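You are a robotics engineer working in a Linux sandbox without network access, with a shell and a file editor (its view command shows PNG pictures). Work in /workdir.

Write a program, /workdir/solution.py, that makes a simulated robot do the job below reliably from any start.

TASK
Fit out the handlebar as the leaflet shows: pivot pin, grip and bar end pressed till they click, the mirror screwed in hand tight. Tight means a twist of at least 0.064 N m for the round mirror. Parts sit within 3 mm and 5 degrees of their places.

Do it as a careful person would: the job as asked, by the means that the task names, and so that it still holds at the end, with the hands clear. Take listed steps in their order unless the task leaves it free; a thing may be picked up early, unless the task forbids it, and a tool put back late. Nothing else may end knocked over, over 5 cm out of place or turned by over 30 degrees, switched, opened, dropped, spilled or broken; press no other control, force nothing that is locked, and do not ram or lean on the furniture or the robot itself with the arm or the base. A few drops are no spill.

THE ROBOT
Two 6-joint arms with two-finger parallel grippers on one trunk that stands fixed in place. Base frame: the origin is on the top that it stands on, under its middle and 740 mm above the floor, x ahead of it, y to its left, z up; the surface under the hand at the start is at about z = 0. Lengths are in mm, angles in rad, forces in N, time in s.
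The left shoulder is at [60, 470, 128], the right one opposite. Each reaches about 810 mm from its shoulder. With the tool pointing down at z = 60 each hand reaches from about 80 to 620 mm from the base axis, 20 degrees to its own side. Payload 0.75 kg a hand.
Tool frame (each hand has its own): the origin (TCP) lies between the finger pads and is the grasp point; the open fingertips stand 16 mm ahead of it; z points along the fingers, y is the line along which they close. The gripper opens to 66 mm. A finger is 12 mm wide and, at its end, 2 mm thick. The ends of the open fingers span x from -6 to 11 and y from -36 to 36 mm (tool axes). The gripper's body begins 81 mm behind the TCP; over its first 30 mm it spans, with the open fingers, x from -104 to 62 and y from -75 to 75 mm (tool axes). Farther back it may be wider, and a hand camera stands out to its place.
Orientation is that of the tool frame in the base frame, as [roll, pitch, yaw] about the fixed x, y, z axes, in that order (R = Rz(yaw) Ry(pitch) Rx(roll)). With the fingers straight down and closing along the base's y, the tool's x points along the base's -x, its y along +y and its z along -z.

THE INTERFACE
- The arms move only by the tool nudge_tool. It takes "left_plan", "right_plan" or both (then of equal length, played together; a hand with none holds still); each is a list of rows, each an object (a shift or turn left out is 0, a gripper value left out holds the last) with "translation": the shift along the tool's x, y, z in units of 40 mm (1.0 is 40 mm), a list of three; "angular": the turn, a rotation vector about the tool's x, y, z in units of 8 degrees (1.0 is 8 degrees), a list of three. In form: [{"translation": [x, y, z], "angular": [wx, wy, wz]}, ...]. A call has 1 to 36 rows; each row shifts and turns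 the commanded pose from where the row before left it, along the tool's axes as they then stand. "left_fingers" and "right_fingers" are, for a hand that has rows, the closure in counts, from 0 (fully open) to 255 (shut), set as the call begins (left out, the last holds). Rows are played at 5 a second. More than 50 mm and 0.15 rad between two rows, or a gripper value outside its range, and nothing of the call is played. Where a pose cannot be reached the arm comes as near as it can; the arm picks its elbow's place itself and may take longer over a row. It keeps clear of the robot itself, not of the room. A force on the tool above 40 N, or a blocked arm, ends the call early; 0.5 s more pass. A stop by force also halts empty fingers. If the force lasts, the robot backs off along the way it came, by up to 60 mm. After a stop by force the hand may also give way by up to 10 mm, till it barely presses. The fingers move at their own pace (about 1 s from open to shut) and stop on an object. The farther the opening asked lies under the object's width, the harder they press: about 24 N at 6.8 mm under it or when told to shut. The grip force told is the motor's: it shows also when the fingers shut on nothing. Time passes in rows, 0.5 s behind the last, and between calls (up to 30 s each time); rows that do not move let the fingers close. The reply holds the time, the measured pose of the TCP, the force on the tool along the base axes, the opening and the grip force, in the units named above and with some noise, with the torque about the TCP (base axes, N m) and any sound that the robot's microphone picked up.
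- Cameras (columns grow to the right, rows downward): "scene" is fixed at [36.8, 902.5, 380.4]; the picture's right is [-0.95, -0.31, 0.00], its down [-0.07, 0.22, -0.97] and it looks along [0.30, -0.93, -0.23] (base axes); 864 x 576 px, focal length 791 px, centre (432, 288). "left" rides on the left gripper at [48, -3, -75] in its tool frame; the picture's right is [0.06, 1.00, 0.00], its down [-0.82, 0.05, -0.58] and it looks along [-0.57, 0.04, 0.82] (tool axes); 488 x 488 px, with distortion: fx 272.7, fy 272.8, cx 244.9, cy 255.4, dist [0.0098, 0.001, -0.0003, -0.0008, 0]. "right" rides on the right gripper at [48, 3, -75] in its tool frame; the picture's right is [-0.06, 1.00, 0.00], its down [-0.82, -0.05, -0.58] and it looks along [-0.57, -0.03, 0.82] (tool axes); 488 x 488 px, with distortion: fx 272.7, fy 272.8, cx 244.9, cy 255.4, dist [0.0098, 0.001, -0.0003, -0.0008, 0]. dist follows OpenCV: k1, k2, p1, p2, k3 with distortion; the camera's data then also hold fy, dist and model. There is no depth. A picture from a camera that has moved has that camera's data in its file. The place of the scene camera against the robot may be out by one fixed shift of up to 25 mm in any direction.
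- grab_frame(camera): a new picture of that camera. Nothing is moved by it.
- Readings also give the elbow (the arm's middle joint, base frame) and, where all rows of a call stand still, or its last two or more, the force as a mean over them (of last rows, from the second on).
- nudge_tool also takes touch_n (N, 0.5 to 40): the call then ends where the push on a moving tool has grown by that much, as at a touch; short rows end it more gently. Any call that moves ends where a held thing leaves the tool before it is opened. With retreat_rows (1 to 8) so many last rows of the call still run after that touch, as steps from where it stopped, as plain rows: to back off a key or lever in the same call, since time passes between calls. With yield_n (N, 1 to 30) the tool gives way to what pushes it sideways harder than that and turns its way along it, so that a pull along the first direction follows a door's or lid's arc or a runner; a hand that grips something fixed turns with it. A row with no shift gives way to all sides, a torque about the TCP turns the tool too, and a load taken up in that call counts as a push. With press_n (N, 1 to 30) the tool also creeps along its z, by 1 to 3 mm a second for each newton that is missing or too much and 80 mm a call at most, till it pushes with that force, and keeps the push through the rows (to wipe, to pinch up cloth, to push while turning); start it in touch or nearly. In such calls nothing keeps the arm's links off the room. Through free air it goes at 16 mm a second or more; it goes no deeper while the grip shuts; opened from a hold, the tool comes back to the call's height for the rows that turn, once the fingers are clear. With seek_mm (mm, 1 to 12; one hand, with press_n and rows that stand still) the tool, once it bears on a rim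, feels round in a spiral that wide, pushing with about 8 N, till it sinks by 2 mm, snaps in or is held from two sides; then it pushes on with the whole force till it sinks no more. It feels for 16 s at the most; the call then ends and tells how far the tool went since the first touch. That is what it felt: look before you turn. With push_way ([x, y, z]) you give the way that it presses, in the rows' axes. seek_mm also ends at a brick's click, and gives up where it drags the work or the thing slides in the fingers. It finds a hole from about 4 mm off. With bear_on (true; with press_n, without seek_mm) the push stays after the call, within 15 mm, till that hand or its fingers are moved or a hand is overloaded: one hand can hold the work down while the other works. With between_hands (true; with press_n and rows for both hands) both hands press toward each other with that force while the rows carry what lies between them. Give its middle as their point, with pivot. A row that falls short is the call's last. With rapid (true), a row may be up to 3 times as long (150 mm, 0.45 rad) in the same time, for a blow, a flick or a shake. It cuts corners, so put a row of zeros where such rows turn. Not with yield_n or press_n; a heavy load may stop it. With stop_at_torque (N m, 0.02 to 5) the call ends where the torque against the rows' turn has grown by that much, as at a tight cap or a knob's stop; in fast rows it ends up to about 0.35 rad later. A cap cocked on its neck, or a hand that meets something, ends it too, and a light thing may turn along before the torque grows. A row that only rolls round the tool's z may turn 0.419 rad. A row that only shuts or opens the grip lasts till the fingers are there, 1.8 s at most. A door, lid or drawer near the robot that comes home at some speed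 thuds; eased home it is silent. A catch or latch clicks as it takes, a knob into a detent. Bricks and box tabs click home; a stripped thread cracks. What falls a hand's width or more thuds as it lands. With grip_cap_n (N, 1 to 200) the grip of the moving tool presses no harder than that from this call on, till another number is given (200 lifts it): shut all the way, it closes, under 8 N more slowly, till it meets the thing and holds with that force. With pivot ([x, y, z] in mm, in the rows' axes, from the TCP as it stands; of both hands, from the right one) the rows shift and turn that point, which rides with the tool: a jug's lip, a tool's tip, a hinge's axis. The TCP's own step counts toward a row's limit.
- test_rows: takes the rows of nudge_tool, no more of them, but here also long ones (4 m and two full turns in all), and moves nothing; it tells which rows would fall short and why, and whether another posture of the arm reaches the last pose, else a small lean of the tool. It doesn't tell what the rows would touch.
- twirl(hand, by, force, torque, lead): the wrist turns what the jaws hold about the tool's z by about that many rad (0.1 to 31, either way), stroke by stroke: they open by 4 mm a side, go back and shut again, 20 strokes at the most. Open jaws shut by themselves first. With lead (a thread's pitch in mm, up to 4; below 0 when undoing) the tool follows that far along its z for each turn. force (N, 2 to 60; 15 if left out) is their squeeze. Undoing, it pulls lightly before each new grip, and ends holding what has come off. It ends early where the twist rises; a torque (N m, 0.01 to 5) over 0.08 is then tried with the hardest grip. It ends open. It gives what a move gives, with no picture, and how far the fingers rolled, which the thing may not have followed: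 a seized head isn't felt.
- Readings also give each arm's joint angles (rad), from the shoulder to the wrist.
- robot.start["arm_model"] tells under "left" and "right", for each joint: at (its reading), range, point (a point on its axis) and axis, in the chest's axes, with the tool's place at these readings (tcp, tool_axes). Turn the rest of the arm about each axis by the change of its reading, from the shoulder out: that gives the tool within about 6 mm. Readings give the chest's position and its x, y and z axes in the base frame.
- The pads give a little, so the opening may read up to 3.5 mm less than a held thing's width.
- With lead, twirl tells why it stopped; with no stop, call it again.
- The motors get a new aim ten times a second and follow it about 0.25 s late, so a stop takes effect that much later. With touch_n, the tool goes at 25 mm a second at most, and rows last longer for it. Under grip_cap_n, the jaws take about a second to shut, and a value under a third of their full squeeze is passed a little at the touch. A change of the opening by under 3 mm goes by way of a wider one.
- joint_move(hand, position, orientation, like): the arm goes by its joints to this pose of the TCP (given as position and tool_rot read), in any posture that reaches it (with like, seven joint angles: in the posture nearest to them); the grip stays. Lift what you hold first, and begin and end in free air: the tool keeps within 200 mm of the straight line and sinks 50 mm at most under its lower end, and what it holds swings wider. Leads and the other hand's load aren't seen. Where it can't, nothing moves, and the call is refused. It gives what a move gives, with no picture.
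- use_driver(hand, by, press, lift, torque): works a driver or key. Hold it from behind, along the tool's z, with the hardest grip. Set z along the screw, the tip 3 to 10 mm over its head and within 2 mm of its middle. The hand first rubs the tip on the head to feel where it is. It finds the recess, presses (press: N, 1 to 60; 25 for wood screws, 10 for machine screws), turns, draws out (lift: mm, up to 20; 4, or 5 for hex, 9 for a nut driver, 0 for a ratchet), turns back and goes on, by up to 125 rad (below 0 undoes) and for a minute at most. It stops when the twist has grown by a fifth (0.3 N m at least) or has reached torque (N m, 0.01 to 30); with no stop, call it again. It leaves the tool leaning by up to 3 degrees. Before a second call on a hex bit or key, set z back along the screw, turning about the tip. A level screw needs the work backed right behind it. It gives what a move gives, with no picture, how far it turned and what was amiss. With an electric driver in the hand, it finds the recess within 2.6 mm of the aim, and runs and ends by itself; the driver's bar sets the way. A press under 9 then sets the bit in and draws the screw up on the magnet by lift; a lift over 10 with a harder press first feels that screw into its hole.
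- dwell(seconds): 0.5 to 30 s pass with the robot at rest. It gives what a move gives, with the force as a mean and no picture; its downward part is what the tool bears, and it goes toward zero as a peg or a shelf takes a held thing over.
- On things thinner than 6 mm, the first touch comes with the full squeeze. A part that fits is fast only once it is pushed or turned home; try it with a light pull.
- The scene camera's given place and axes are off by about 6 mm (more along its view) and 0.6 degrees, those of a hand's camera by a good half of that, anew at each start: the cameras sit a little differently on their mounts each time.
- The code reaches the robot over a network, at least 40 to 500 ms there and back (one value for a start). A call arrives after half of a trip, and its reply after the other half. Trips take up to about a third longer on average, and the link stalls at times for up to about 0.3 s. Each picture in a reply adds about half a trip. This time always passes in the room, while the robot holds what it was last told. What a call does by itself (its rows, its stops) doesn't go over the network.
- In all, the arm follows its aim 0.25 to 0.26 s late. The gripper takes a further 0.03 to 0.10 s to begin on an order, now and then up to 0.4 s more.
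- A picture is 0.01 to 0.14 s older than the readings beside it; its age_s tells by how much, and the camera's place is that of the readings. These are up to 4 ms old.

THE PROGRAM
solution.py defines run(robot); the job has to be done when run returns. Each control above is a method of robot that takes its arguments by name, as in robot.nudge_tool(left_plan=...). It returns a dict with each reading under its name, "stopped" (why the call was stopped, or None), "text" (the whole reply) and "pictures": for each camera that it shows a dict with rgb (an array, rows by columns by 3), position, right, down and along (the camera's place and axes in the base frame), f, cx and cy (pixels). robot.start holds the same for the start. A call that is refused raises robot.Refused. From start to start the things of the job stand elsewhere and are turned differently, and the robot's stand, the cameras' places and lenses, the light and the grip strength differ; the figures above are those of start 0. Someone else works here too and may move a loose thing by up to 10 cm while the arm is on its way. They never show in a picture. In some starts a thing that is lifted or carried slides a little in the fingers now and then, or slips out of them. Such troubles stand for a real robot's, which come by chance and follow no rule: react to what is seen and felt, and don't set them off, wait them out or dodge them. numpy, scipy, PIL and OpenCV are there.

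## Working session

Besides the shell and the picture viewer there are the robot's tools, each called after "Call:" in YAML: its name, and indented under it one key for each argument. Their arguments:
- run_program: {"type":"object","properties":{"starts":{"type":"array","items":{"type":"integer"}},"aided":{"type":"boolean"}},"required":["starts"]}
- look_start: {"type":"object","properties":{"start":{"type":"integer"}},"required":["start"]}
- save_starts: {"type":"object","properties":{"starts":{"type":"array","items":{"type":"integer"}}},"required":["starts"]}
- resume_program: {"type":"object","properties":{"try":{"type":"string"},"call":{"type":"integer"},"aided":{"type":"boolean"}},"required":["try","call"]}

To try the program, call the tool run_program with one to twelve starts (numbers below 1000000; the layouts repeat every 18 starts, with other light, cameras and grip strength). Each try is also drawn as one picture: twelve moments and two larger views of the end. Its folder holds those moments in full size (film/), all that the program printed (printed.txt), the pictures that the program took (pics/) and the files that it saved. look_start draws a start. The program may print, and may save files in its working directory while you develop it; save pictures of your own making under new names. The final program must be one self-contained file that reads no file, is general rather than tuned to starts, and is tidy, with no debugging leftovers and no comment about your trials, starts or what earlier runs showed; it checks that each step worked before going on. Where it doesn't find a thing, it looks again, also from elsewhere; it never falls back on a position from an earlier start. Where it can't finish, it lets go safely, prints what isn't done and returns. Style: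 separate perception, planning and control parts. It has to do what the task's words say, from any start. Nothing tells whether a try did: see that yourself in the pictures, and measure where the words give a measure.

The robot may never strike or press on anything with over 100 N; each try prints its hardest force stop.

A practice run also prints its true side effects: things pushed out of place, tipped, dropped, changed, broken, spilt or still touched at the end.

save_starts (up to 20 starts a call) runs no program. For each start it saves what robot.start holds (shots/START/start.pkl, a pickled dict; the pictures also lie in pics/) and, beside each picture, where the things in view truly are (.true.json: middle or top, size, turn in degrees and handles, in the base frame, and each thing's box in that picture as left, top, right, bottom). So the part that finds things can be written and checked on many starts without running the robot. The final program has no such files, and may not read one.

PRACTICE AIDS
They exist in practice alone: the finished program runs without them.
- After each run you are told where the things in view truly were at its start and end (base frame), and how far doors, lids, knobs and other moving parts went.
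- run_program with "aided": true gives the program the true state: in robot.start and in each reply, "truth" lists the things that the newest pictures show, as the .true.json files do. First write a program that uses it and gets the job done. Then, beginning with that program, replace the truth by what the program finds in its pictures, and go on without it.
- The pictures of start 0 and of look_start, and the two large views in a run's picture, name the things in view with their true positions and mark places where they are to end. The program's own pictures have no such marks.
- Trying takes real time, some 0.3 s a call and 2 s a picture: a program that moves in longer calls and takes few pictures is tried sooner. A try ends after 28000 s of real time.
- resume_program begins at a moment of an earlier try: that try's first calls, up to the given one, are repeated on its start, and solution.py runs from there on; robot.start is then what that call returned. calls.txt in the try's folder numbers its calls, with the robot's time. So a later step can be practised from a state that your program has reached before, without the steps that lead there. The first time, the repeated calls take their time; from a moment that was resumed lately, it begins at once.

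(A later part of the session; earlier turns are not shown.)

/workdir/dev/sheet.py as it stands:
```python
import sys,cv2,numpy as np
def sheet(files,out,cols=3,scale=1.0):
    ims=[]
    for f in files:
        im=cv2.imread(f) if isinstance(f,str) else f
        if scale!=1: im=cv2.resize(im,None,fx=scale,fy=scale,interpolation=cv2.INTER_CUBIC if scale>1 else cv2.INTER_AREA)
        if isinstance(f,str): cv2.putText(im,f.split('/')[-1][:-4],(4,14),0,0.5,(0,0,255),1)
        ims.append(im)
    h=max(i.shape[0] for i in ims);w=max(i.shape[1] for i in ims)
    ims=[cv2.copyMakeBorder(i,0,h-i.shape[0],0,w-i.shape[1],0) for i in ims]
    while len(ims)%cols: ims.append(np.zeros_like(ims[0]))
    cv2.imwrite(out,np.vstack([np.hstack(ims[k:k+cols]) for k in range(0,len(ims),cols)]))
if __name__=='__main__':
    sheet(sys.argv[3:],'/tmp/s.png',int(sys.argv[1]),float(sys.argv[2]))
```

```bash
cd /workdir; grep -v "call " runs/028_start63/log.txt | grep -A200 "DROP mirror" | grep -v "  see" | cut -c1-220 | head -70
```

```text
[530 1941s] DROP mirror share 0.80 at [248.  75. 184.]
[532 1946s] PRINT fit the mirror: let go on purpose
[532 1946s] > recover
[534 1950s] > draw_back left 25
[539 1959s] > locate mirror
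[539 1959s] > study mirror
[539 1959s] > find mirror
[539 1959s] > overview left 65
[539 1959s] > park right
[544 1980s]   sightings 544_l mirror ['0.13 [148. -25.] r0', '0.12 [148. -25.] r1', '0.00 [422. 317.] r9']
[544 1980s] > overview left 65
[544 1980s] > park right
[547 1994s]   sightings 547_l mirror ['0.00 [422. 317.] r9']
[547 1994s] > overview left 65
[547 1994s] > park right
[550 2009s]   sightings 550_l mirror ['0.18 [246. -92.] r1', '0.13 [160. -26.] r1', '0.09 [166. -28.] r0']
[550 2009s] > overview right 65
[550 2009s] > park left
[554 2028s]   sightings 554_r mirror ['0.11 [ 54. -42.] r0', '0.07 [ 54. -42.] r1', '0.06 [422. 317.] r9']
[554 2028s] > overview left 45
[554 2028s] > park right
[558 2046s]   sightings 558_l mirror ['0.25 [ 28. -13.] r0', '0.20 [ 32. -11.] r1', '0.00 [422. 317.] r9']
[558 2046s] > overview left 45
[558 2046s] > park right
[561 2056s]   sightings 561_l mirror ['0.00 [422. 317.] r9']
[561 2056s] > overview left 45
[561 2056s] > park right
[564 2069s]   sightings 564_l mirror ['0.00 [422. 317.] r9']
[564 2069s] > overview right 65
[564 2069s] > park left
[568 2087s]   sightings 568_r mirror ['0.18 [166.  19.] r1', '0.17 [166.  21.] r0', '0.16 [182.  -7.] r1']
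[568 2087s] > overview left 65
[571 2098s]   sightings 571_l mirror ['0.05 [422. 317.] r9']
[571 2098s] > overview left 65
[574 2109s]   sightings 574_l mirror ['0.19 [ 88. 429.] r1', '0.15 [ 88. 431.] r0', '0.14 [148. 453.] r1']
[574 2109s] > overview left 65
[574 2109s] > park right
[578 2123s]   sightings 578_l mirror ['0.02 [422. 317.] r9']
[578 2123s] > overview right 65
[578 2123s] > park left
[582 2136s]   sightings 582_r mirror ['0.02 [287. -47.] r0', '0.01 [287. -47.] r1', '0.00 [422. 317.] r9']
[582 2136s] > overview left 65
[585 2146s]   sightings 585_l mirror ['0.04 [422. 317.] r9']
[585 2146s] > overview right 65
[588 2158s]   sightings 588_r mirror ['0.00 [422. 317.] r9']
[588 2158s] > overview right 65
[591 2174s]   sightings 591_r mirror ['0.20 [ 112. -432.] r1', '0.20 [ 116. -470.] r0', '0.19 [ 112. -432.] r0']
[591 2174s] > overview left 65
[594 2189s]   sightings 594_l mirror ['0.29 [ 92. 424.] r1', '0.28 [ 92. 486.] r1', '0.28 [ 88. 426.] r0']
[594 2189s] > overview left 65
[597 2203s]   sightings 597_l mirror ['0.25 [ 98. 516.] r0', '0.22 [ 98. 516.] r1', '0.20 [ 96. 434.] r1']
[597 2203s] > overview right 65
[600 2214s]   sightings 600_r mirror ['0.00 [422. 317.] r9']
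[600 2214s] > overview left 65
[603 2227s]   sightings 603_l mirror ['0.00 [422. 317.] r9']
[603 2227s] > overview right 65
[606 2238s]   sightings 606_r mirror ['0.22 [  58. -404.] r1', '0.21 [  56. -408.] r0', '0.17 [ 124. -416.] r1']
[606 2238s] > overview right 65
[609 2248s]   sightings 609_r mirror ['0.21 [  70. -504.] r0', '0.18 [ 118. -462.] r1', '0.18 [  72. -502.] r1']
[609 2248s] > overview right 65
[613 2267s]   sightings 613_r mirror ['0.00 [422. 317.] r9']
[613 2267s] > overview right 45
[613 2267s] > park left
[617 2286s]   sightings 617_r mirror ['0.39 [ 24. -42.] r1', '0.29 [22. 22.] r1', '0.24 [24. 22.] r0']
[617 2286s] > confirm mirror
[620 2302s]   sightings 620_r mirror ['0.21 [154. -37.] r0', '0.14 [146.  33.] r1', '0.11 [156. -37.] r1']
[625 2340s]   sightings 625_r mirror ['0.21 [50.  4.] r1', '0.17 [50.  6.] r0', '0.17 [20. 28.] r1']
[625 2340s] > overview right 45
[625 2340s] > park left
[628 2353s]   sightings 628_r mirror ['0.15 [ 56. -44.] r1', '0.14 [20. 25.] r1', '0.12 [ 68. -25.] r1']
```

```bash
cd /workdir; python dev/sheet.py 3 0.5 runs/028_start63/ov/544_l.jpg runs/028_start63/ov/550_l.jpg runs/028_start63/ov/568_r.jpg runs/028_start63/ov/620_r.jpg runs/028_start63/ov/625_r.jpg runs/028_start63/ov/558_l.jpg; grep -v "  see\|sightings" runs/028_start63/log.txt | grep -B12 -A22 -m1 "out of reach" | cut -c1-330
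```

```text
[689 2595s] > park left
[690 2601s]    call nudge_tool L [302.6, 381.5, 280.0] [3.4, -2.1, 2.7] 65.9 R [301.3, -375.7, 278.6] [0.2, 0.3, -0.2] 65.6 t 1596.4
[691 2606s]    call nudge_tool L [302.4, 381.5, 279.7] [2.4, -0.9, 2.5] 65.9 R [324.9, -208.6, 213.3] [-4.2, -3.3, -3.6] 65.6 t 1600.2
[692 2607s]    call dwell L [302.3, 381.5, 279.6] [1.7, 0.2, 2.3] 65.9 R [325.0, -208.5, 213.6] [-1.6, -2.6, -2.4] 65.6 t 1601.5
[693 2612s] > overview left 45
[693 2612s] > park right
[694 2618s]    call nudge_tool L [302.3, 381.3, 279.5] [2.2, -1.1, 1.8] 65.9 R [303.4, -378.0, 280.2] [3.2, 1.3, 2.7] 65.6 t 1608.8
[695 2624s]    call nudge_tool L [209.3, 225.5, 200.1] [1.2, 0.4, -0.7] 65.9 R [303.1, -378.0, 279.9] [3.2, 1.0, 1.8] 65.6 t 1613.4
[696 2625s]    call dwell L [209.2, 225.6, 200.1] [1.5, -1.5, -0.6] 65.9 R [303.0, -378.1, 279.9] [2.6, 0.1, 1.6] 65.6 t 1614.8
[697 2628s] > confirm mirror
[698 2637s]    call nudge_tool L [38.5, 124.4, 137.4] [-0.1, 0.3, -0.9] 65.9 R [303.0, -378.0, 279.9] [2.1, 0.9, 0.2] 65.6 t 1622.9
[699 2638s]    call dwell L [38.5, 124.4, 137.5] [0.4, -0.4, -1.7] 65.9 R [303.0, -378.0, 279.9] [1.6, 0.1, -0.2] 65.6 t 1624.3
[701 2654s] REPLY nudge_tool ["left hand out of reach, approached as far as the arm can: row 25 (row 25: the arm would meet the robot's body; short by 22.0 mm and 0.052 rad)"]
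[701 2654s]    call nudge_tool L [-96.6, 57.0, 227.6] [-1.3, -0.3, 2.4] 65.9 R [302.8, -378.1, 280.1] [1.0, 0.5, 1.0] 65.6 t 1635.4
[701 2654s] PRINT fit the mirror: a move ended early (out of reach)
[701 2654s] > recover
[702 2656s]    call dwell L [-96.5, 57.0, 226.8] [-0.7, 1.0, 1.1] 65.9 R [302.7, -378.1, 280.2] [0.6, 0.1, 0.5] 65.6 t 1637.8
[703 2657s]    call dwell L [-96.4, 57.0, 226.4] [-0.4, 0.6, 3.2] 65.9 R [302.7, -378.1, 280.2] [1.0, 0.5, 0.8] 65.6 t 1639.1
[705 2660s] > locate mirror
[705 2660s] > study mirror
[705 2660s] > find mirror
[705 2660s] > overview left 65
[705 2660s] > park right
[706 2664s]    call joint_move L [-96.4, 56.8, 225.9] [1.4, 1.2, -1.7] 65.9 R [302.6, -378.1, 280.3] [0.2, 0.4, 0.6] 65.6 t 1643.4
[707 2666s] REPLY nudge_tool ["left hand out of reach, approached as far as the arm can: row 2 (row 2: the arm would meet the robot's body; short by 9.0 mm and 0.035 rad)"]
[707 2666s]    call nudge_tool L [-96.8, 56.4, 250.7] [1.4, 2.7, -3.5] 65.9 R [302.6, -378.1, 280.3] [1.0, -0.1, -0.2] 65.6 t 1644.9
[707 2666s] PRINT fit the mirror: a move ended early (out of reach)
[707 2666s] > recover
[708 2668s]    call dwell L [-97.0, 56.5, 251.8] [1.5, 1.0, -4.3] 65.9 R [302.6, -378.1, 280.4] [0.0, -0.6, 0.3] 65.6 t 1647.2
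[709 2669s]    call dwell L [-97.0, 56.5, 252.3] [1.3, 1.2, -3.6] 65.9 R [302.3, -378.3, 280.6] [-0.6, -0.3, -1.7] 65.6 t 1648.6
[711 2672s] > locate mirror
[711 2672s] > study mirror
[711 2672s] > find mirror
[711 2672s] > overview left 65
[711 2672s] > park right
```

View /tmp/s.png

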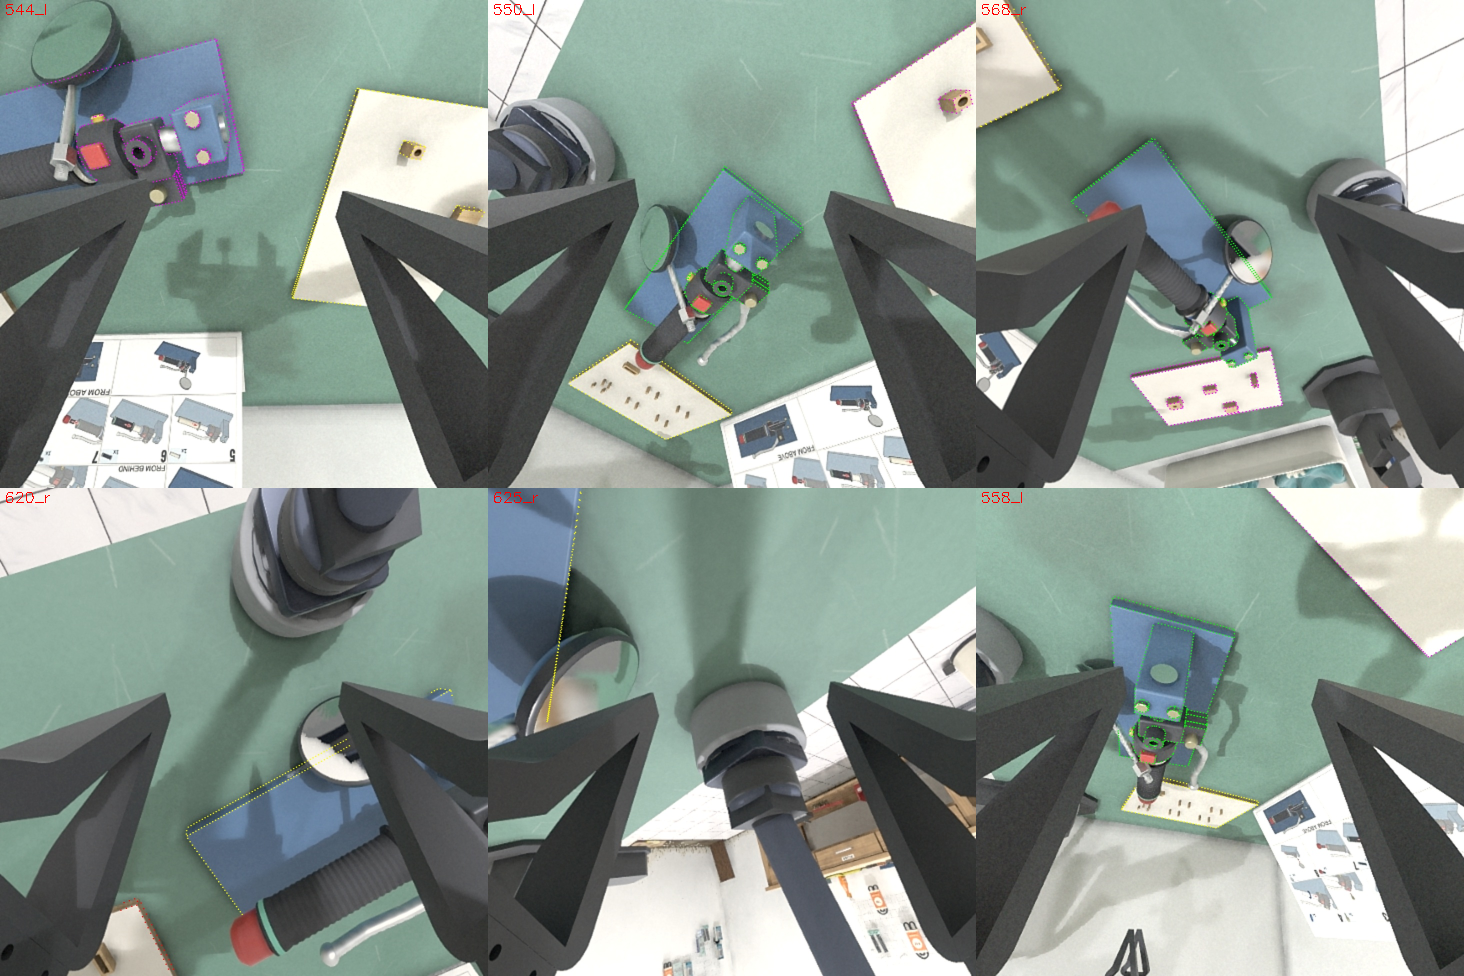

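```bash
cd /workdir; grep "refused" runs/028_start63/printed.txt | head -2 | cut -c1-400; echo; grep -v "call " runs/028_start53/log.txt | grep -A60 "DROP mirror" | grep  "DROP\|PRINT\|mirror" | cut -c1-200 | head -24; echo; grep "DROP" runs/028_start59/log.txt | cut -c1-300; grep -v "call " runs/028_start59/log.txt | grep -B14 -A14 "ring is not home" | cut -c1-200
```

```text
fit the mirror: the robot refused a move (it found no way there; nothing moved)
fit the mirror: the robot refused a move (it found no way there; nothing moved)

[468 1470s] DROP mirror share 0.88 at [293.  99. 138.]
[470 1474s] PRINT fit the mirror: let go on purpose
[477 1485s] > locate mirror
[477 1485s] > study mirror
[477 1485s] > find mirror
[482 1498s]   sightings 482_l mirror ['0.05 [416. 310.] r9']
[485 1506s]   sightings 485_l mirror ['0.05 [416. 310.] r9']
[488 1517s]   sightings 488_l mirror ['0.12 [ 38. -38.] r1', '0.11 [ 44. -56.] r1', '0.10 [ 46. -56.] r0']
[491 1530s]   sightings 491_l mirror ['0.13 [416. 310.] r9']
[494 1540s]   sightings 494_l mirror ['0.00 [416. 310.] r9']
[497 1547s]   sightings 497_l mirror ['0.04 [416. 310.] r9']
[500 1556s]   sightings 500_l mirror ['0.17 [ 22. -20.] r1', '0.16 [ 24. -20.] r0', '0.00 [416. 310.] r9']
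[504 1573s]   sightings 504_r mirror ['0.10 [416. 310.] r9']
[508 1586s]   sightings 508_l mirror ['0.03 [416. 310.] r9']
[511 1596s]   sightings 511_l mirror ['0.14 [ 56. 410.] r1', '0.14 [ 54. 408.] r0', '0.13 [120. 410.] r1']
[515 1614s]   sightings 515_r mirror ['0.05 [416. 310.] r9']
[518 1624s]   sightings 518_l mirror ['0.01 [416. 310.] r9']
[522 1638s]   sightings 522_r mirror ['0.02 [324. -49.] r1', '0.00 [416. 310.] r9']

[0 1s] DROP PLAN {'brake lever': np.float64(0.14620338457041215), 'pivot pin': None, 'thrust ring': None, 'throttle tube': None, 'hand grip': np.float64(0.518617179105674), 'bar end': np.float64(0.0), 'mirror': None}
[63 292s] DROP brake lever share 0.15 at [348. 298. 188.]
[355 1196s] DROP hand grip share 0.52 at [ 326. -220.   86.]
[439 1428s] DROP bar end share 0.00 at [ 281. -376.   63.]
[229 861s] adv to 13.8 f 2 thrust ring d 12.7 aside [ 0.  -0.1 -1. ] ang [ 0.   0.2 -0.1] F [ 9. -3. -1.] w 34.7
[230 864s] adv to 7.5 f 2 thrust ring d 7.3 aside [ 0.  -0.3 -0.7] ang [ 0.   0.1 -0.1] F [ 8. -4. -1.] w 34.7
[233 869s]   see 233_l handlebar stub OK sup 0.66 n 196 like 0.66  moved [-0.  -0.1  0.1] [-0.  0. -0.]
[233 869s]   see 233_r handlebar stub OK sup 0.77 n 384 like 0.56  moved [1.  0.1 0.1] [ 0.2 -0.2 -0.1]
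[233 870s]   see 233_r lever board NO sup 0.91 n 29 like 0.87  moved [0. 0. 0.] [0. 0. 0.]
[233 870s]   see 233_r thrust ring OK sup 0.83 n 81 like 0.90  moved [-0.4 -0.  -0.3] [-0.4  0.3 -0.1]
[233 870s] watched True thrust ring d 5.9 aside [ 0.  -0.3 -0.8] ang [ 0.   0.5 -0.2] F [ 7. -3. -1.] w 34.7
[233 870s] > let_go right thrust ring
[235 875s] > tap_ring right
[240 887s] > draw_back right
[245 896s]   see 245_l handlebar stub OK sup 0.65 n 218 like 0.69  moved [-0.  -0.   0.1] [-0.  0. -0.]
[245 897s]   see 245_r handlebar stub OK sup 0.83 n 446 like 0.69  moved [-0.4  0.1 -0.1] [0.  0.1 0. ]
[245 897s]   see 245_l thrust ring NO sup 0.91 n 13 like 1.00 S moved [0. 0. 0.] [0. 0. 0.]
[245 897s]   see 245_r thrust ring OK sup 0.85 n 68 like 0.99  moved [ 1.   0.2 -0.2] [-0.1  1.   5. ]
[245 897s] PRINT fit the thrust ring: the thrust ring is not home
[245 897s] > recover
[249 904s]   see 249_l handlebar stub OK sup 0.66 n 217 like 0.69  moved [ 0.1 -0.2  0. ] [-0.  0.  0.]
[249 904s]   see 249_r handlebar stub OK sup 0.82 n 446 like 0.68  moved [-0.4 -0.1 -0. ] [-0.   0.  -0.1]
[249 904s] > locate thrust ring
[249 904s] > study thrust ring
[252 916s]   see 252_r handlebar stub OK sup 0.75 n 500 like 0.81  moved [-0.2  0.4  0. ] [ 0.5  0.  -0. ]
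[252 916s]   see 252_r grip board NO sup 0.84 n 30 like 0.53  moved [0. 0. 0.] [0. 0. 0.]
[252 916s]   see 252_r thrust ring OK sup 0.85 n 46 like 0.96  moved [-0.3 -0.4 -0.6] [-0.   0.   1.1]
[252 917s] > put_in thrust ring
[252 917s] > pick_up thrust ring
[252 920s] > take right thrust ring
[252 920s] > hover right thrust ring
[255 942s]   see 255_r handlebar stub OK sup 0.74 n 354 like 0.70  moved [-1.   0.2  0.3] [-0.2  0.2  0.2]
[255 942s]   see 255_r thrust ring OK sup 0.79 n 73 like 0.85  moved [-0.  -0.1  0.1] [-0.3  0.6  0.4]
```

```bash
cd /workdir; sed -n 1,176p src/c_vision.py
```

```text
# ======================================================================================
# Perception: pictures and the fitting of shapes to their edges
# ======================================================================================

# Ranges of log(red / green), log(blue / green) and log(brightness / the mat's) for each paint.
MAT_COLOUR = np.array([95.0, 126.0, 109.0])
PAINTS = {"mat": [(-0.33, -0.2), (-0.19, -0.08), (-0.7, 0.2)],
          "navy": [(-0.32, -0.15), (0.11, 0.3), (-1.1, 0.2)],
          "blue": [(-0.5, -0.12), (0.24, 0.6), (-1.0, 0.5)],
          "red": [(0.5, 1.15), (-0.15, 0.0), (-0.7, 0.3)],
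          "yellow": [(0.0, 0.25), (-1.5, -0.6), (-0.3, 0.6)],
          "mint": [(-0.47, -0.32), (-0.17, -0.08), (0.15, 0.6)],
          "brass": [(-0.12, 0.08), (-0.42, -0.24), (-0.6, 0.6)],
          "wood": [(0.13, 0.23), (-0.42, -0.22), (-0.9, 0.45)],
          "cream": [(-0.03, 0.05), (-0.11, 0.03), (0.2, 0.9)],
          "board": [(-0.01, 0.05), (-0.13, -0.04), (0.0, 0.8)],
          "paper": [(-0.03, 0.04), (-0.05, 0.05), (0.3, 0.95)],
          "steel": [(-0.07, 0.01), (-0.045, 0.05), (-0.3, 0.9)],
          "black": [(-0.12, 0.05), (-0.08, 0.1), (-3.0, -0.2)]}
PAINT_SLACK = (0.04, 0.04, 0.12)
TELLING_PAINTS = ("blue", "red", "brass", "black", "cream")
WIDTH_BIAS, SHIFT_BIAS = 0.4, 0.2       # pixels


def paint_odds(colours, paint):
    """How well balanced colours agree with a paint, from 0 to 1."""
    red, green, blue = (np.log(colours[..., i] + 8) for i in range(3))
    values = red - green, blue - green, np.log((colours.mean(axis=-1) + 8) / (MAT_COLOUR.mean() + 8))
    excess = sum(((value - np.clip(value, *limits)) / slack) ** 2
                 for value, limits, slack in zip(values, PAINTS[paint], PAINT_SLACK))
    return np.exp(-0.5 * excess).astype(np.float32)


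def colour_balance(picture):
    """The gains that give the green mat its standard colour."""
    colours = cv2.blur(picture["rgb"], (5, 5))[::3, ::3].reshape(-1, 3).astype(float)
    red, green, blue = colours.T
    mat = colours[(green > 1.15 * red) & (green > 1.08 * blue) & (green > 40)]
    if len(mat) < 300:
        return np.ones(3)
    return MAT_COLOUR / np.median(mat[mat[:, 1] >= np.median(mat[:, 1])], axis=0)


def edge_field(image, floor):
    """The doubled angle of the gradient of an image with channels, saturating with contrast."""
    gx, gy = (np.atleast_3d(cv2.Sobel(image, -1, dx, 1 - dx, scale=0.125)) for dx in (1, 0))
    xx, yy, xy = (gx * gx).sum(2), (gy * gy).sum(2), (gx * gy).sum(2)
    return np.dstack([xx - yy, 2 * xy]) / (xx + yy + floor)[..., None]


def hidden_from(eye, points, covers, grow=1.2):
    """Which points lie behind one of the covering solids."""
    result = np.zeros(len(points), bool)
    for shape, where in covers:
        back = inverse(where)
        local_eye, local = place(back, eye), place(back, points)
        for piece in shape:
            if piece.paint:
                result |= piece.hides(local_eye, local, grow)
    return result


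class View:
    """One picture, the pose of its camera in the base frame, and what hides parts of it."""

    def __init__(self, picture, camera, covers=(), balance=(1, 1, 1)):
        self.rgb = picture["rgb"].astype(np.float32) * np.float32(balance)
        self.smooth = cv2.GaussianBlur(self.rgb, (0, 0), 0.7)
        self.focal = np.array([picture["f"], picture.get("fy", picture["f"])])
        self.middle = np.array([picture["cx"], picture["cy"]]) - 0.5
        self.lens = np.array(picture.get("dist", np.zeros(5)), float)
        self.size = np.array(self.rgb.shape[1::-1])
        self.camera, self.covers = camera, list(covers)
        self._directions, self._paints = {}, {}

    def project(self, points):
        """Pixels of points given in the camera's frame."""
        depth = np.maximum(points[..., 2], 5.0)
        x, y = np.clip(points[..., 0] / depth, -3, 3), np.clip(points[..., 1] / depth, -3, 3)
        k1, k2, p1, p2, k3 = self.lens
        r2 = np.minimum(x * x + y * y, 2.0)
        gain = 1 + r2 * (k1 + r2 * (k2 + r2 * k3))
        bent = [x * gain + 2 * p1 * x * y + p2 * (r2 + 2 * x * x),
                y * gain + 2 * p2 * x * y + p1 * (r2 + 2 * y * y)]
        return np.stack(bent, axis=-1) * self.focal + self.middle

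    def pixels(self, points):
        return self.project(place(inverse(self.camera), points))

    def rays(self, pixels):
        """Directions in the base frame through pixels."""
        matrix = np.array([[self.focal[0], 0, self.middle[0]], [0, self.focal[1], self.middle[1]], EZ])
        flat = cv2.undistortPoints(np.asarray(pixels, float).reshape(-1, 1, 2), matrix, self.lens)[:, 0]
        return np.c_[flat, np.ones(len(flat))] @ self.camera[:3, :3].T

    def on_level(self, pixels, z):
        rays, eye = self.rays(pixels), self.camera[:3, 3]
        return eye + rays * ((z - eye[2]) / np.minimum(rays[:, 2], -0.02))[:, None]

    def inside(self, pixels, margin=3):
        return np.all((pixels > margin) & (pixels < self.size - 1 - margin), axis=-1)

    def hidden(self, points):
        return hidden_from(self.camera[:3, 3], points, self.covers)

    @staticmethod
    def sample(image, pixels):
        pixels = pixels.astype(np.float32)
        return cv2.remap(image, pixels[..., 0], pixels[..., 1], cv2.INTER_LINEAR,
                         borderMode=cv2.BORDER_CONSTANT)

    def painted(self, paint):
        if paint not in self._paints:
            self._paints[paint] = paint_odds(self.smooth, paint)
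        return self._paints[paint]

    def directions(self, blur):
        if not self._directions:
            self._directions[0] = edge_field(np.log(cv2.GaussianBlur(self.rgb, (0, 0), 1.0) + 25), 0.003)
        if blur not in self._directions:
            self._directions[blur] = cv2.GaussianBlur(self._directions[0], (0, 0), blur)
        return self._directions[blur]


@dataclass
class Outline:
    """Points on the visible edges of a shape, in the shape's frame."""
    points: np.ndarray
    tangents: np.ndarray
    trust: np.ndarray
    piece: np.ndarray

    def __getitem__(self, index):
        return Outline(*(values[index] for values in vars(self).values()))

    def __len__(self):
        return len(self.points)


def outline(shape, where, view, spacing=4.0):
    """Samples the edges of a shape that a view shows, about every so many pixels."""
    to_camera = inverse(view.camera) @ where
    eye = inverse(to_camera)[:3, 3]
    rows = [np.zeros((0, 8))]
    for index, piece in enumerate(shape):
        if not piece.trust:
            continue
        first, second = (faces[:, :3] @ eye + faces[:, 3] > 0 for faces in (piece.first, piece.second))
        ends = piece.ends[(first != second) | (piece.crease & first)]
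        if not len(ends):
            continue
        start, end = piece.points[ends[:, 0]], piece.points[ends[:, 1]]
        sight = (start + end) / 2 - eye
        lengths = np.linalg.norm(np.cross(end - start, sight), axis=1) / np.sum(sight ** 2, axis=1)
        marks = np.cumsum(lengths) * view.focal[0]
        step = min(spacing, marks[-1] / 12)
        at = np.arange(step / 2, marks[-1], step)
        edge = np.searchsorted(marks, at)
        share = 1 - (marks[edge] - at) / (lengths[edge] * view.focal[0])
        along = (end - start)[edge]
        rows.append(np.c_[start[edge] + along * share[:, None], along / np.linalg.norm(along, axis=1)[:, None],
                          np.full(len(at), piece.trust), np.full(len(at), index)])
    rows = np.vstack(rows)
    found = Outline(rows[:, :3], rows[:, 3:6], rows[:, 6], rows[:, 7].astype(int))
    local = place(to_camera, found.points)
    found = found[(local[:, 2] > 20) & view.inside(view.project(local))]
    seen = ~view.hidden(place(where, found.points))
    sight = eye - found.points
    lifted = found.points + 0.3 * sight / np.linalg.norm(sight, axis=1)[:, None]
    for index, piece in enumerate(shape):
        if piece.paint:
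            seen &= ~piece.hides(eye, lifted, -0.1) | (found.piece == index)
    return found[seen]
```

```bash
cd /workdir; for s in 48 49 50 51 52 58 61 53 59 62 63; do echo "== $s"; grep "DROP [a-z]\|PRINT\|> hand_over\|> lay_down\|> take" runs/028_start$s/log.txt | grep -v "on purpose" | sed 's/^\[[0-9]* [0-9]*s\] //; s/> take /T:/; s/> hand_over /HO:/; s/> lay_down /LD:/; s/PRINT fit the [a-z ]*: /!/; s/brake //; s/pivot //; s/thrust //; s/throttle //; s/hand grip/grip/' | uniq | head -34 | tr '\n' '|' | cut -c1-1100; echo; done
```

```text
== 48
T:left lever|DROP lever share 0.00 at [177. 278.  49.]|T:left lever|T:left pin|T:right ring|T:right tube|T:right grip|DROP grip share 0.94 at [ 250. -195.   84.]|T:right grip|T:right bar end|DROP bar end share 0.84 at [ 261. -194.  109.]|T:right bar end|T:left mirror|PRINT The handlebar is fitted out.|

== 49
T:left lever|DROP lever share 0.30 at [263. 198. 219.]|T:left lever|T:left pin|T:right ring|DROP ring share 0.36 at [ 175. -199.   72.]|T:right ring|T:right tube|T:right grip|T:right bar end|DROP bar end share 0.00 at [ 186. -364.   65.]|T:right bar end|T:left mirror|PRINT The handlebar is fitted out.|

== 50
T:left lever|DROP lever share 0.20 at [286. 238. 140.]|T:left lever|T:left pin|T:right ring|T:right tube|DROP tube share 0.70 at [ 276. -247.   93.]|T:right tube|T:right grip|T:right bar end|T:left mirror|DROP mirror share 0.00 at [420. 279.  42.]|PRINT The handlebar is fitted out.|

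== 51
T:left lever|DROP lever share 0.00 at [379. 478.  48.]|T:left lever|T:left pin|DROP pin share 0.00 at [264. 368.  61.]|T:left pin|T:right ring|DROP ring share 0.58 at [ 272. -179.   97.]|T:right ring|T:right tube|T:right grip|T:right bar end|T:left mirror|PRINT The handlebar is fitted out.|

== 52
T:left lever|DROP lever share 0.00 at [377. 419.  48.]|T:left lever|T:left pin|T:right ring|DROP ring share 0.00 at [ 145. -239.   65.]|T:right ring|T:right tube|DROP tube share 0.56 at [ 286. -231.  104.]|T:right tube|T:right grip|T:right bar end|T:left mirror|PRINT The handlebar is fitted out.|

== 58
T:left lever|T:left pin|T:right ring|DROP ring share 0.00 at [ 213. -305.   67.]|T:right ring|T:right tube|DROP tube share 0.00 at [ 296. -356.   67.]|T:right tube|T:right grip|T:right bar end|DROP bar end share 0.15 at [ 255. -399.   94.]|T:right bar end|T:left mirror|PRINT The handlebar is fitted out.|

== 61
T:left lever|!a move ended early (stopped in row 8 (left hand): the held thing left the tool; the commanded pose is now the measured one)|T:left lever|DROP lever share 0.00 at [256. 411.  49.]|T:left lever|T:left pin|T:right ring|T:right tube|DROP tube share 0.00 at [ 366. -297.   65.]|T:right tube|T:right grip|T:right bar end|DROP bar end share 0.44 at [ 294. -258.   83.]|T:right bar end|T:left mirror|PRINT The handlebar is fitted out.|

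== 53
T:left lever|T:left pin|DROP pin share 0.00 at [142. 275.  52.]|T:left pin|T:right ring|DROP ring share 0.94 at [ 260. -135.   90.]|T:right ring|T:right tube|T:right grip|!a move ended early (stopped in row 8 (right hand): the held thing left the tool; the commanded pose is now the measured one)|T:right grip|T:right bar end|T:left mirror|DROP mirror share 0.88 at [293.  99. 138.]|!no way to take the mirror|PRINT Not done: fit the mirror; check the lever|

== 59
T:left lever|DROP lever share 0.15 at [348. 298. 188.]|T:left lever|T:left pin|T:right ring|!the ring is not home|T:right ring|T:right tube|T:right grip|DROP grip share 0.52 at [ 326. -220.   86.]|T:right grip|T:right bar end|DROP bar end share 0.00 at [ 281. -376.   63.]|!the bar end was not found|PRINT Not done: fit the bar end; fit the mirror; check the lever|

== 62
T:left lever|T:left pin|T:right ring|DROP ring share 0.35 at [ 297. -250.  100.]|T:left ring|!the ring is not where it was|T:right ring|!the ring is not where it was|!no way to take the ring|T:right ring|!the fingers missed the ring|T:right ring|!the ring does not stay put|T:right ring|!the fingers missed the ring|T:right ring|!the ring is not where it was|PRINT Not done: fit the ring; fit the tube; fit the grip; fit the bar end; fit the mirror; check the lever|

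== 63
T:left lever|T:left pin|T:right ring|!the ring is not home|T:right ring|T:right tube|DROP tube share 0.00 at [ 348. -352.   67.]|T:right tube|T:right grip|T:right bar end|DROP bar end share 0.12 at [ 277. -360.   71.]|T:right bar end|T:left mirror|DROP mirror share 0.80 at [248.  75. 184.]|!the mirror was not found|!a move ended early (out of reach)|!the robot refused a move (it found no way there; nothing moved)|!a move ended early (out of reach)|PRINT clear the hands: a move ended early (out of reach)|PRINT Not done: fit the mirror; check the lever; clear the hands|
```

```bash
cd /workdir; cat dev/lib.py; cat build.sh; cat /tmp/ed.py; ls dev; cat dev/dry2.py | head -60
```

```text
import sys,pickle,json,time,glob; sys.path.insert(0,'/workdir/dev')
for _f in sorted(glob.glob('/workdir/src/*.py')): exec(compile(open(_f).read(),_f,'exec'))
from sheet import sheet
from scipy.optimize import least_squares
cv2.setNumThreads(1)
np.set_printoptions(suppress=True,linewidth=200,precision=2)
class NS:
    def __init__(s,P): s.__dict__.update(P)
def draw(view,items,scale=2,crop=None,gamma=.75):
    im=(255*(np.clip(view.rgb[...,::-1],0,255)/255)**gamma).astype('uint8')
    im=cv2.resize(im,None,fx=scale,fy=scale,interpolation=cv2.INTER_CUBIC); allp=[]
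    for k,(shape,where) in enumerate(items):
        e=outline(shape,where,view,3.0); px=view.pixels(place(where,e.points)); allp.append(px)
        for u in (px+.5)*scale-.5: cv2.circle(im,tuple(np.round(u*16).astype(int)),12,[(0,255,255),(255,0,255),(0,255,0),(0,128,255),(255,255,0)][k%5],-1,cv2.LINE_AA,4)
    if crop:
        px=np.vstack(allp); c=(px.min(0)+px.max(0))/2 if len(px) else np.array([244,244])
        if not np.isscalar(crop): c=view.pixels(np.array(crop[1],float)); crop=crop[0]
        a=np.clip(c-crop/2,0,view.size-crop).astype(int)*scale; im=im[a[1]:a[1]+crop*scale,a[0]:a[0]+crop*scale]
    return im
def load_start(s): return pickle.load(open(f'/workdir/shots/{s}/start.pkl','rb'))
def truth(s):
    T={}
    for f in glob.glob(f'/workdir/shots/{s}/pics/*.true.json'): T.update({t['name']:t for t in json.load(open(f))['things']})
    return T
def labels(view,items):
    """per-pixel name of the nearest piece's (kind,paint)"""
    ys,xs=np.mgrid[0:488,0:488]; rays=view.rays(np.c_[xs.ravel(),ys.ravel()]); eye=view.camera[:3,3]
    best=np.full(len(rays),1e9); lab=np.zeros(len(rays),int); names=[None]
    for name,shape,where in items:
        back=inverse(where); e=place(back,eye); R=rays@back[:3,:3].T; Rn=R/np.linalg.norm(R,axis=1)[:,None]
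        for pc in shape:
            c=pc.centre-e; near=np.flatnonzero(np.linalg.norm(c)**2-np.maximum(Rn@c,0)**2<pc.radius**2)
            st=pc.planes[:,:3]@e+pc.planes[:,3]; sl=R[near]@pc.planes[:,:3].T; cut=-st/np.where(abs(sl)<1e-9,1e-9,sl)
            en=np.where(sl<0,cut,0).max(1,initial=0); lv=np.where(sl>=0,cut,1e9).min(1,initial=1e9); hit=(en<lv)&(en<best[near])
            names.append((name,pc.paint)); best[near[hit]]=en[hit]; lab[near[hit]]=len(names)-1
    return lab.reshape(488,488),names
TN={'handlebar stub':STUB,'lever board':LEVER_BOARD,'grip board':GRIP_BOARD}
def put_truth(w,T):
    for n,k in TN.items():
        if n in T: w.put(k,flat_pose(*T[n]['centre'][:2],T[n]['yaw']*DEG),flat_spread(3,1))
    for k,(b,p) in HOLDERS.items():
        if w[b].known: w.put(k,w[b].pose@p,spread(1,.7),w[b])
    if 'pivot pin' in T: w.put(PIN,shift(*T['pivot pin']['centre']),spread([3,3,.7],.2))
    if 'brake lever' in T:
        t=T['brake lever']; w.put(LEVER,flat_pose(*t['centre'][:2],t['yaw']*DEG,t['centre'][2])@shift(-73,-14,0),spread([3,3,2],[2+t['tilt']*.7,1.5+t['tilt']*.3,1.5]))
    if 'handlebar leaflet' in T:
        t=T['handlebar leaflet']; w.put(LEAFLET,flat_pose(*t['centre'][:2],(t['yaw']+90)*DEG)@shift(-96.5),flat_spread(3,1))
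def load_ck(run,name):
    class U(pickle.Unpickler):
        def persistent_load(s,p):
            if p[0]=='kind': return next(k for k in globals().values() if isinstance(k,Kind) and k.name==p[1])
            return None if p[0]=='robot' else globals()[p[1]]
    return U(open('/workdir/runs/%s/ck_%s.pkl'%(run,name),'rb')).load()[1]
KINDS={k.name:k for k in list(globals().values()) if isinstance(k,Kind)}
def load_view(run,tag,start_n=0):
    """a logged view (ov/TAG.pkl) with its picture from pics/"""
    d=pickle.load(open(f'/workdir/runs/{run}/ov/{tag}.pkl','rb')); pic=dict(d['picture'])
    import PIL.Image
    f=d.get('file')
    if f is None:
        c=[g for g in sorted(glob.glob(f'/workdir/runs/{run}/pics/*_{d["side"]}.json')) if np.allclose(json.load(open(g))['position'],pic['position'],atol=.06)]
        f=c[0][:-5]+'.png'
    pic['rgb']=np.array(PIL.Image.open(f).convert('RGB'))
    a=d['arms'][d['side']]; v=View(pic,a[0]@d['mount'],balance=d['balance'])
    v.covers=[(gripper_shape(round(a[1])),a[0])]; v.bodies=d['bodies']; v.arms=d['arms']; v.side=d['side']
    return v
def survey_views(s,run='021'):
    st,data,T=pickle.load(open(glob.glob(f'/workdir/runs/{run}*_start{s}/survey.pkl')[0],'rb'))
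    w=World(st); steps=[(st,{k:st['pictures'][k] for k in SHOULDERS})]+data
    return w,steps,T
def ortho(view,z=0,x=(-100,900),y=(-800,700),mm=2.5):
    X,Y=np.meshgrid(np.arange(x[1],x[0],-mm),np.arange(y[1],y[0],-mm),indexing='ij'); P=np.dstack([X,Y,np.full(X.shape,z)])
    loc=place(inverse(view.camera),P); px=view.project(loc); im=view.sample(view.rgb,px); im[loc[...,2]<20]=0
    return np.clip(im,0,255).astype('uint8')[...,::-1]
class Plan2D:
    """top view: robot at the bottom, its left to the left"""
    def __init__(s,k=.8): s.k=k; s.im=np.full((int(700*k),int(900*k),3),255,'uint8')
    def px(s,q): q=np.array(q)[...,:2]; return np.round(np.stack([450-q[...,1],680-q[...,0]],-1)*s.k).astype('int32')
    def shape(s,shape,where,c=(0,0,0)):
        for p in shape:
            q=place(where,p.points)[:,:2]; cv2.polylines(s.im,[s.px(q[ConvexHull(q).vertices])],True,c,1,cv2.LINE_AA)
    def line(s,q,c): cv2.polylines(s.im,[s.px(q)],False,c,2,cv2.LINE_AA); cv2.circle(s.im,tuple(s.px(q[0])),4,c,-1)
    def world(s,w):
        for k,b in w.bodies.items():
            if b.known and k is not STAND: s.shape(k.shape,b.pose)
#!/bin/bash
# ./build.sh            -> final solution.py from src/
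# ./build.sh dev/x.py   -> src + dev hooks + that experiment
cd /workdir
cat src/*.py > solution.py
if [ -n "$1" ]; then cat dev/hooks.py "$@" >> solution.py; fi
python -c "import ast;ast.parse(open('solution.py').read())" && wc -l solution.py
def sub(path, old, new, count=1):
    s=open(path).read()
    assert s.count(old)>=1, (path, old[:60])
    if count==1: assert s.count(old)==1, (path, old[:60], s.count(old))
    open(path,'w').write(s.replace(old,new))
def between(path, first, last, new):
    """replaces from the start of `first` up to (not including) `last` (None: the end)"""
    s=open(path).read(); assert s.count(first)==1,(path,first,s.count(first)); i=s.index(first); j=len(s) if last is None else s.index(last,i)
    open(path,'w').write(s[:i]+new+s[j:])
A,B,T,C,D,E,F,G,H,I=('/workdir/src/'+n+'.py' for n in 'a_geometry b_shapes b_tarm c_vision d_world e_detect f_plan g_control h_skills i_fitting'.split())
arm_err.py
base0.py
cal_parts.py
cal_stub.py
calfn.py
calib.py
det0.py
det1.py
drops.py
dry.py
dry2.py
dryall.sh
explore6.py
full.py
hooks.py
inhand.py
k0.py
kin0.py
lev1.py
lev2.py
lev3.py
lev3.sh
lev4.py
levset.pkl
levset.py
lib.py
names.py
old_h_skills.txt
sheet.py
slide0.py
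stub.pkl
x1.py
x2.py
x3.py
x4.py
x5.py
x6.py
x7.py
x8.py
zoom.py
"""planning-only: parts dropped at random. dry2.py seed n kindindex..."""
import sys; ARGS=[int(a) for a in sys.argv[1:]]; sys.argv=['x']; __name__='m'
exec(open('/workdir/dev/dry.py').read())
rng=np.random.default_rng(ARGS[0])
for ki in ARGS[2:]:
  kind=PARTS[ki]
  for n in range(ARGS[1]):
    s=int(rng.integers(18)); job=make(s); w=job.world; w.put(STUB,flat_pose(*WORKING_SPOT),spread(1,1))
    for k in PARTS[:ki]: w.put(k,job.seat(k),spread(1,1),w[STUB])
    for k in SHOULDERS: set_arm(w.arms[k],parking(k))
    sign=1 if WORKERS[kind]=='left' else -1
    while True:
        r=int(rng.integers(len(RESTS[kind]))); rest=RESTS[kind][r]
        if not rest.steady and (kind is not PIN or r==0): continue
        where=flat_pose(rng.uniform(150,450),sign*rng.uniform(-80,380),rng.uniform(-3.14,3.14))@rest.pose
        pts=place(where,part_points(kind)); where=shift(z=-pts[:,2].min())@where
        for z in (0,BOARD_TOP,14):
            pts=place(shift(z=z+.3)@where,part_points(kind))
            g=gaps_to([(sh,shift(z=50)@p) for sh,p in w.solids([kind])],pts+EZ*50,np.zeros(len(pts))).min()
            if g>0: break
        if g>0 and (z==0 or (gaps_to([(sh,shift(z=50)@p) for sh,p in w.solids([kind])],pts.mean(0)[None]*(1,1,0)+EZ*(50+z-1),np.zeros(1))[0]<0)): break
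    w.put(kind,shift(z=z)@where,spread(1,1)); OUT=[]; N[0]=0; t0=time.time(); job.rig.clicked=job.tight=False
    try: job.fit(kind); res='ok'
    except Setback as e: res='FAIL '+str(e)
    print(s,kind.name,'rest',r,'at',where[:2,3].round(),'z',z,'yaw %.0f'%(yaw_of(where@inverse(rest.pose))/DEG),res,'%.0fs'%(time.time()-t0),' '.join(o.split(' fit lean')[0] for o in OUT),flush=True)
```

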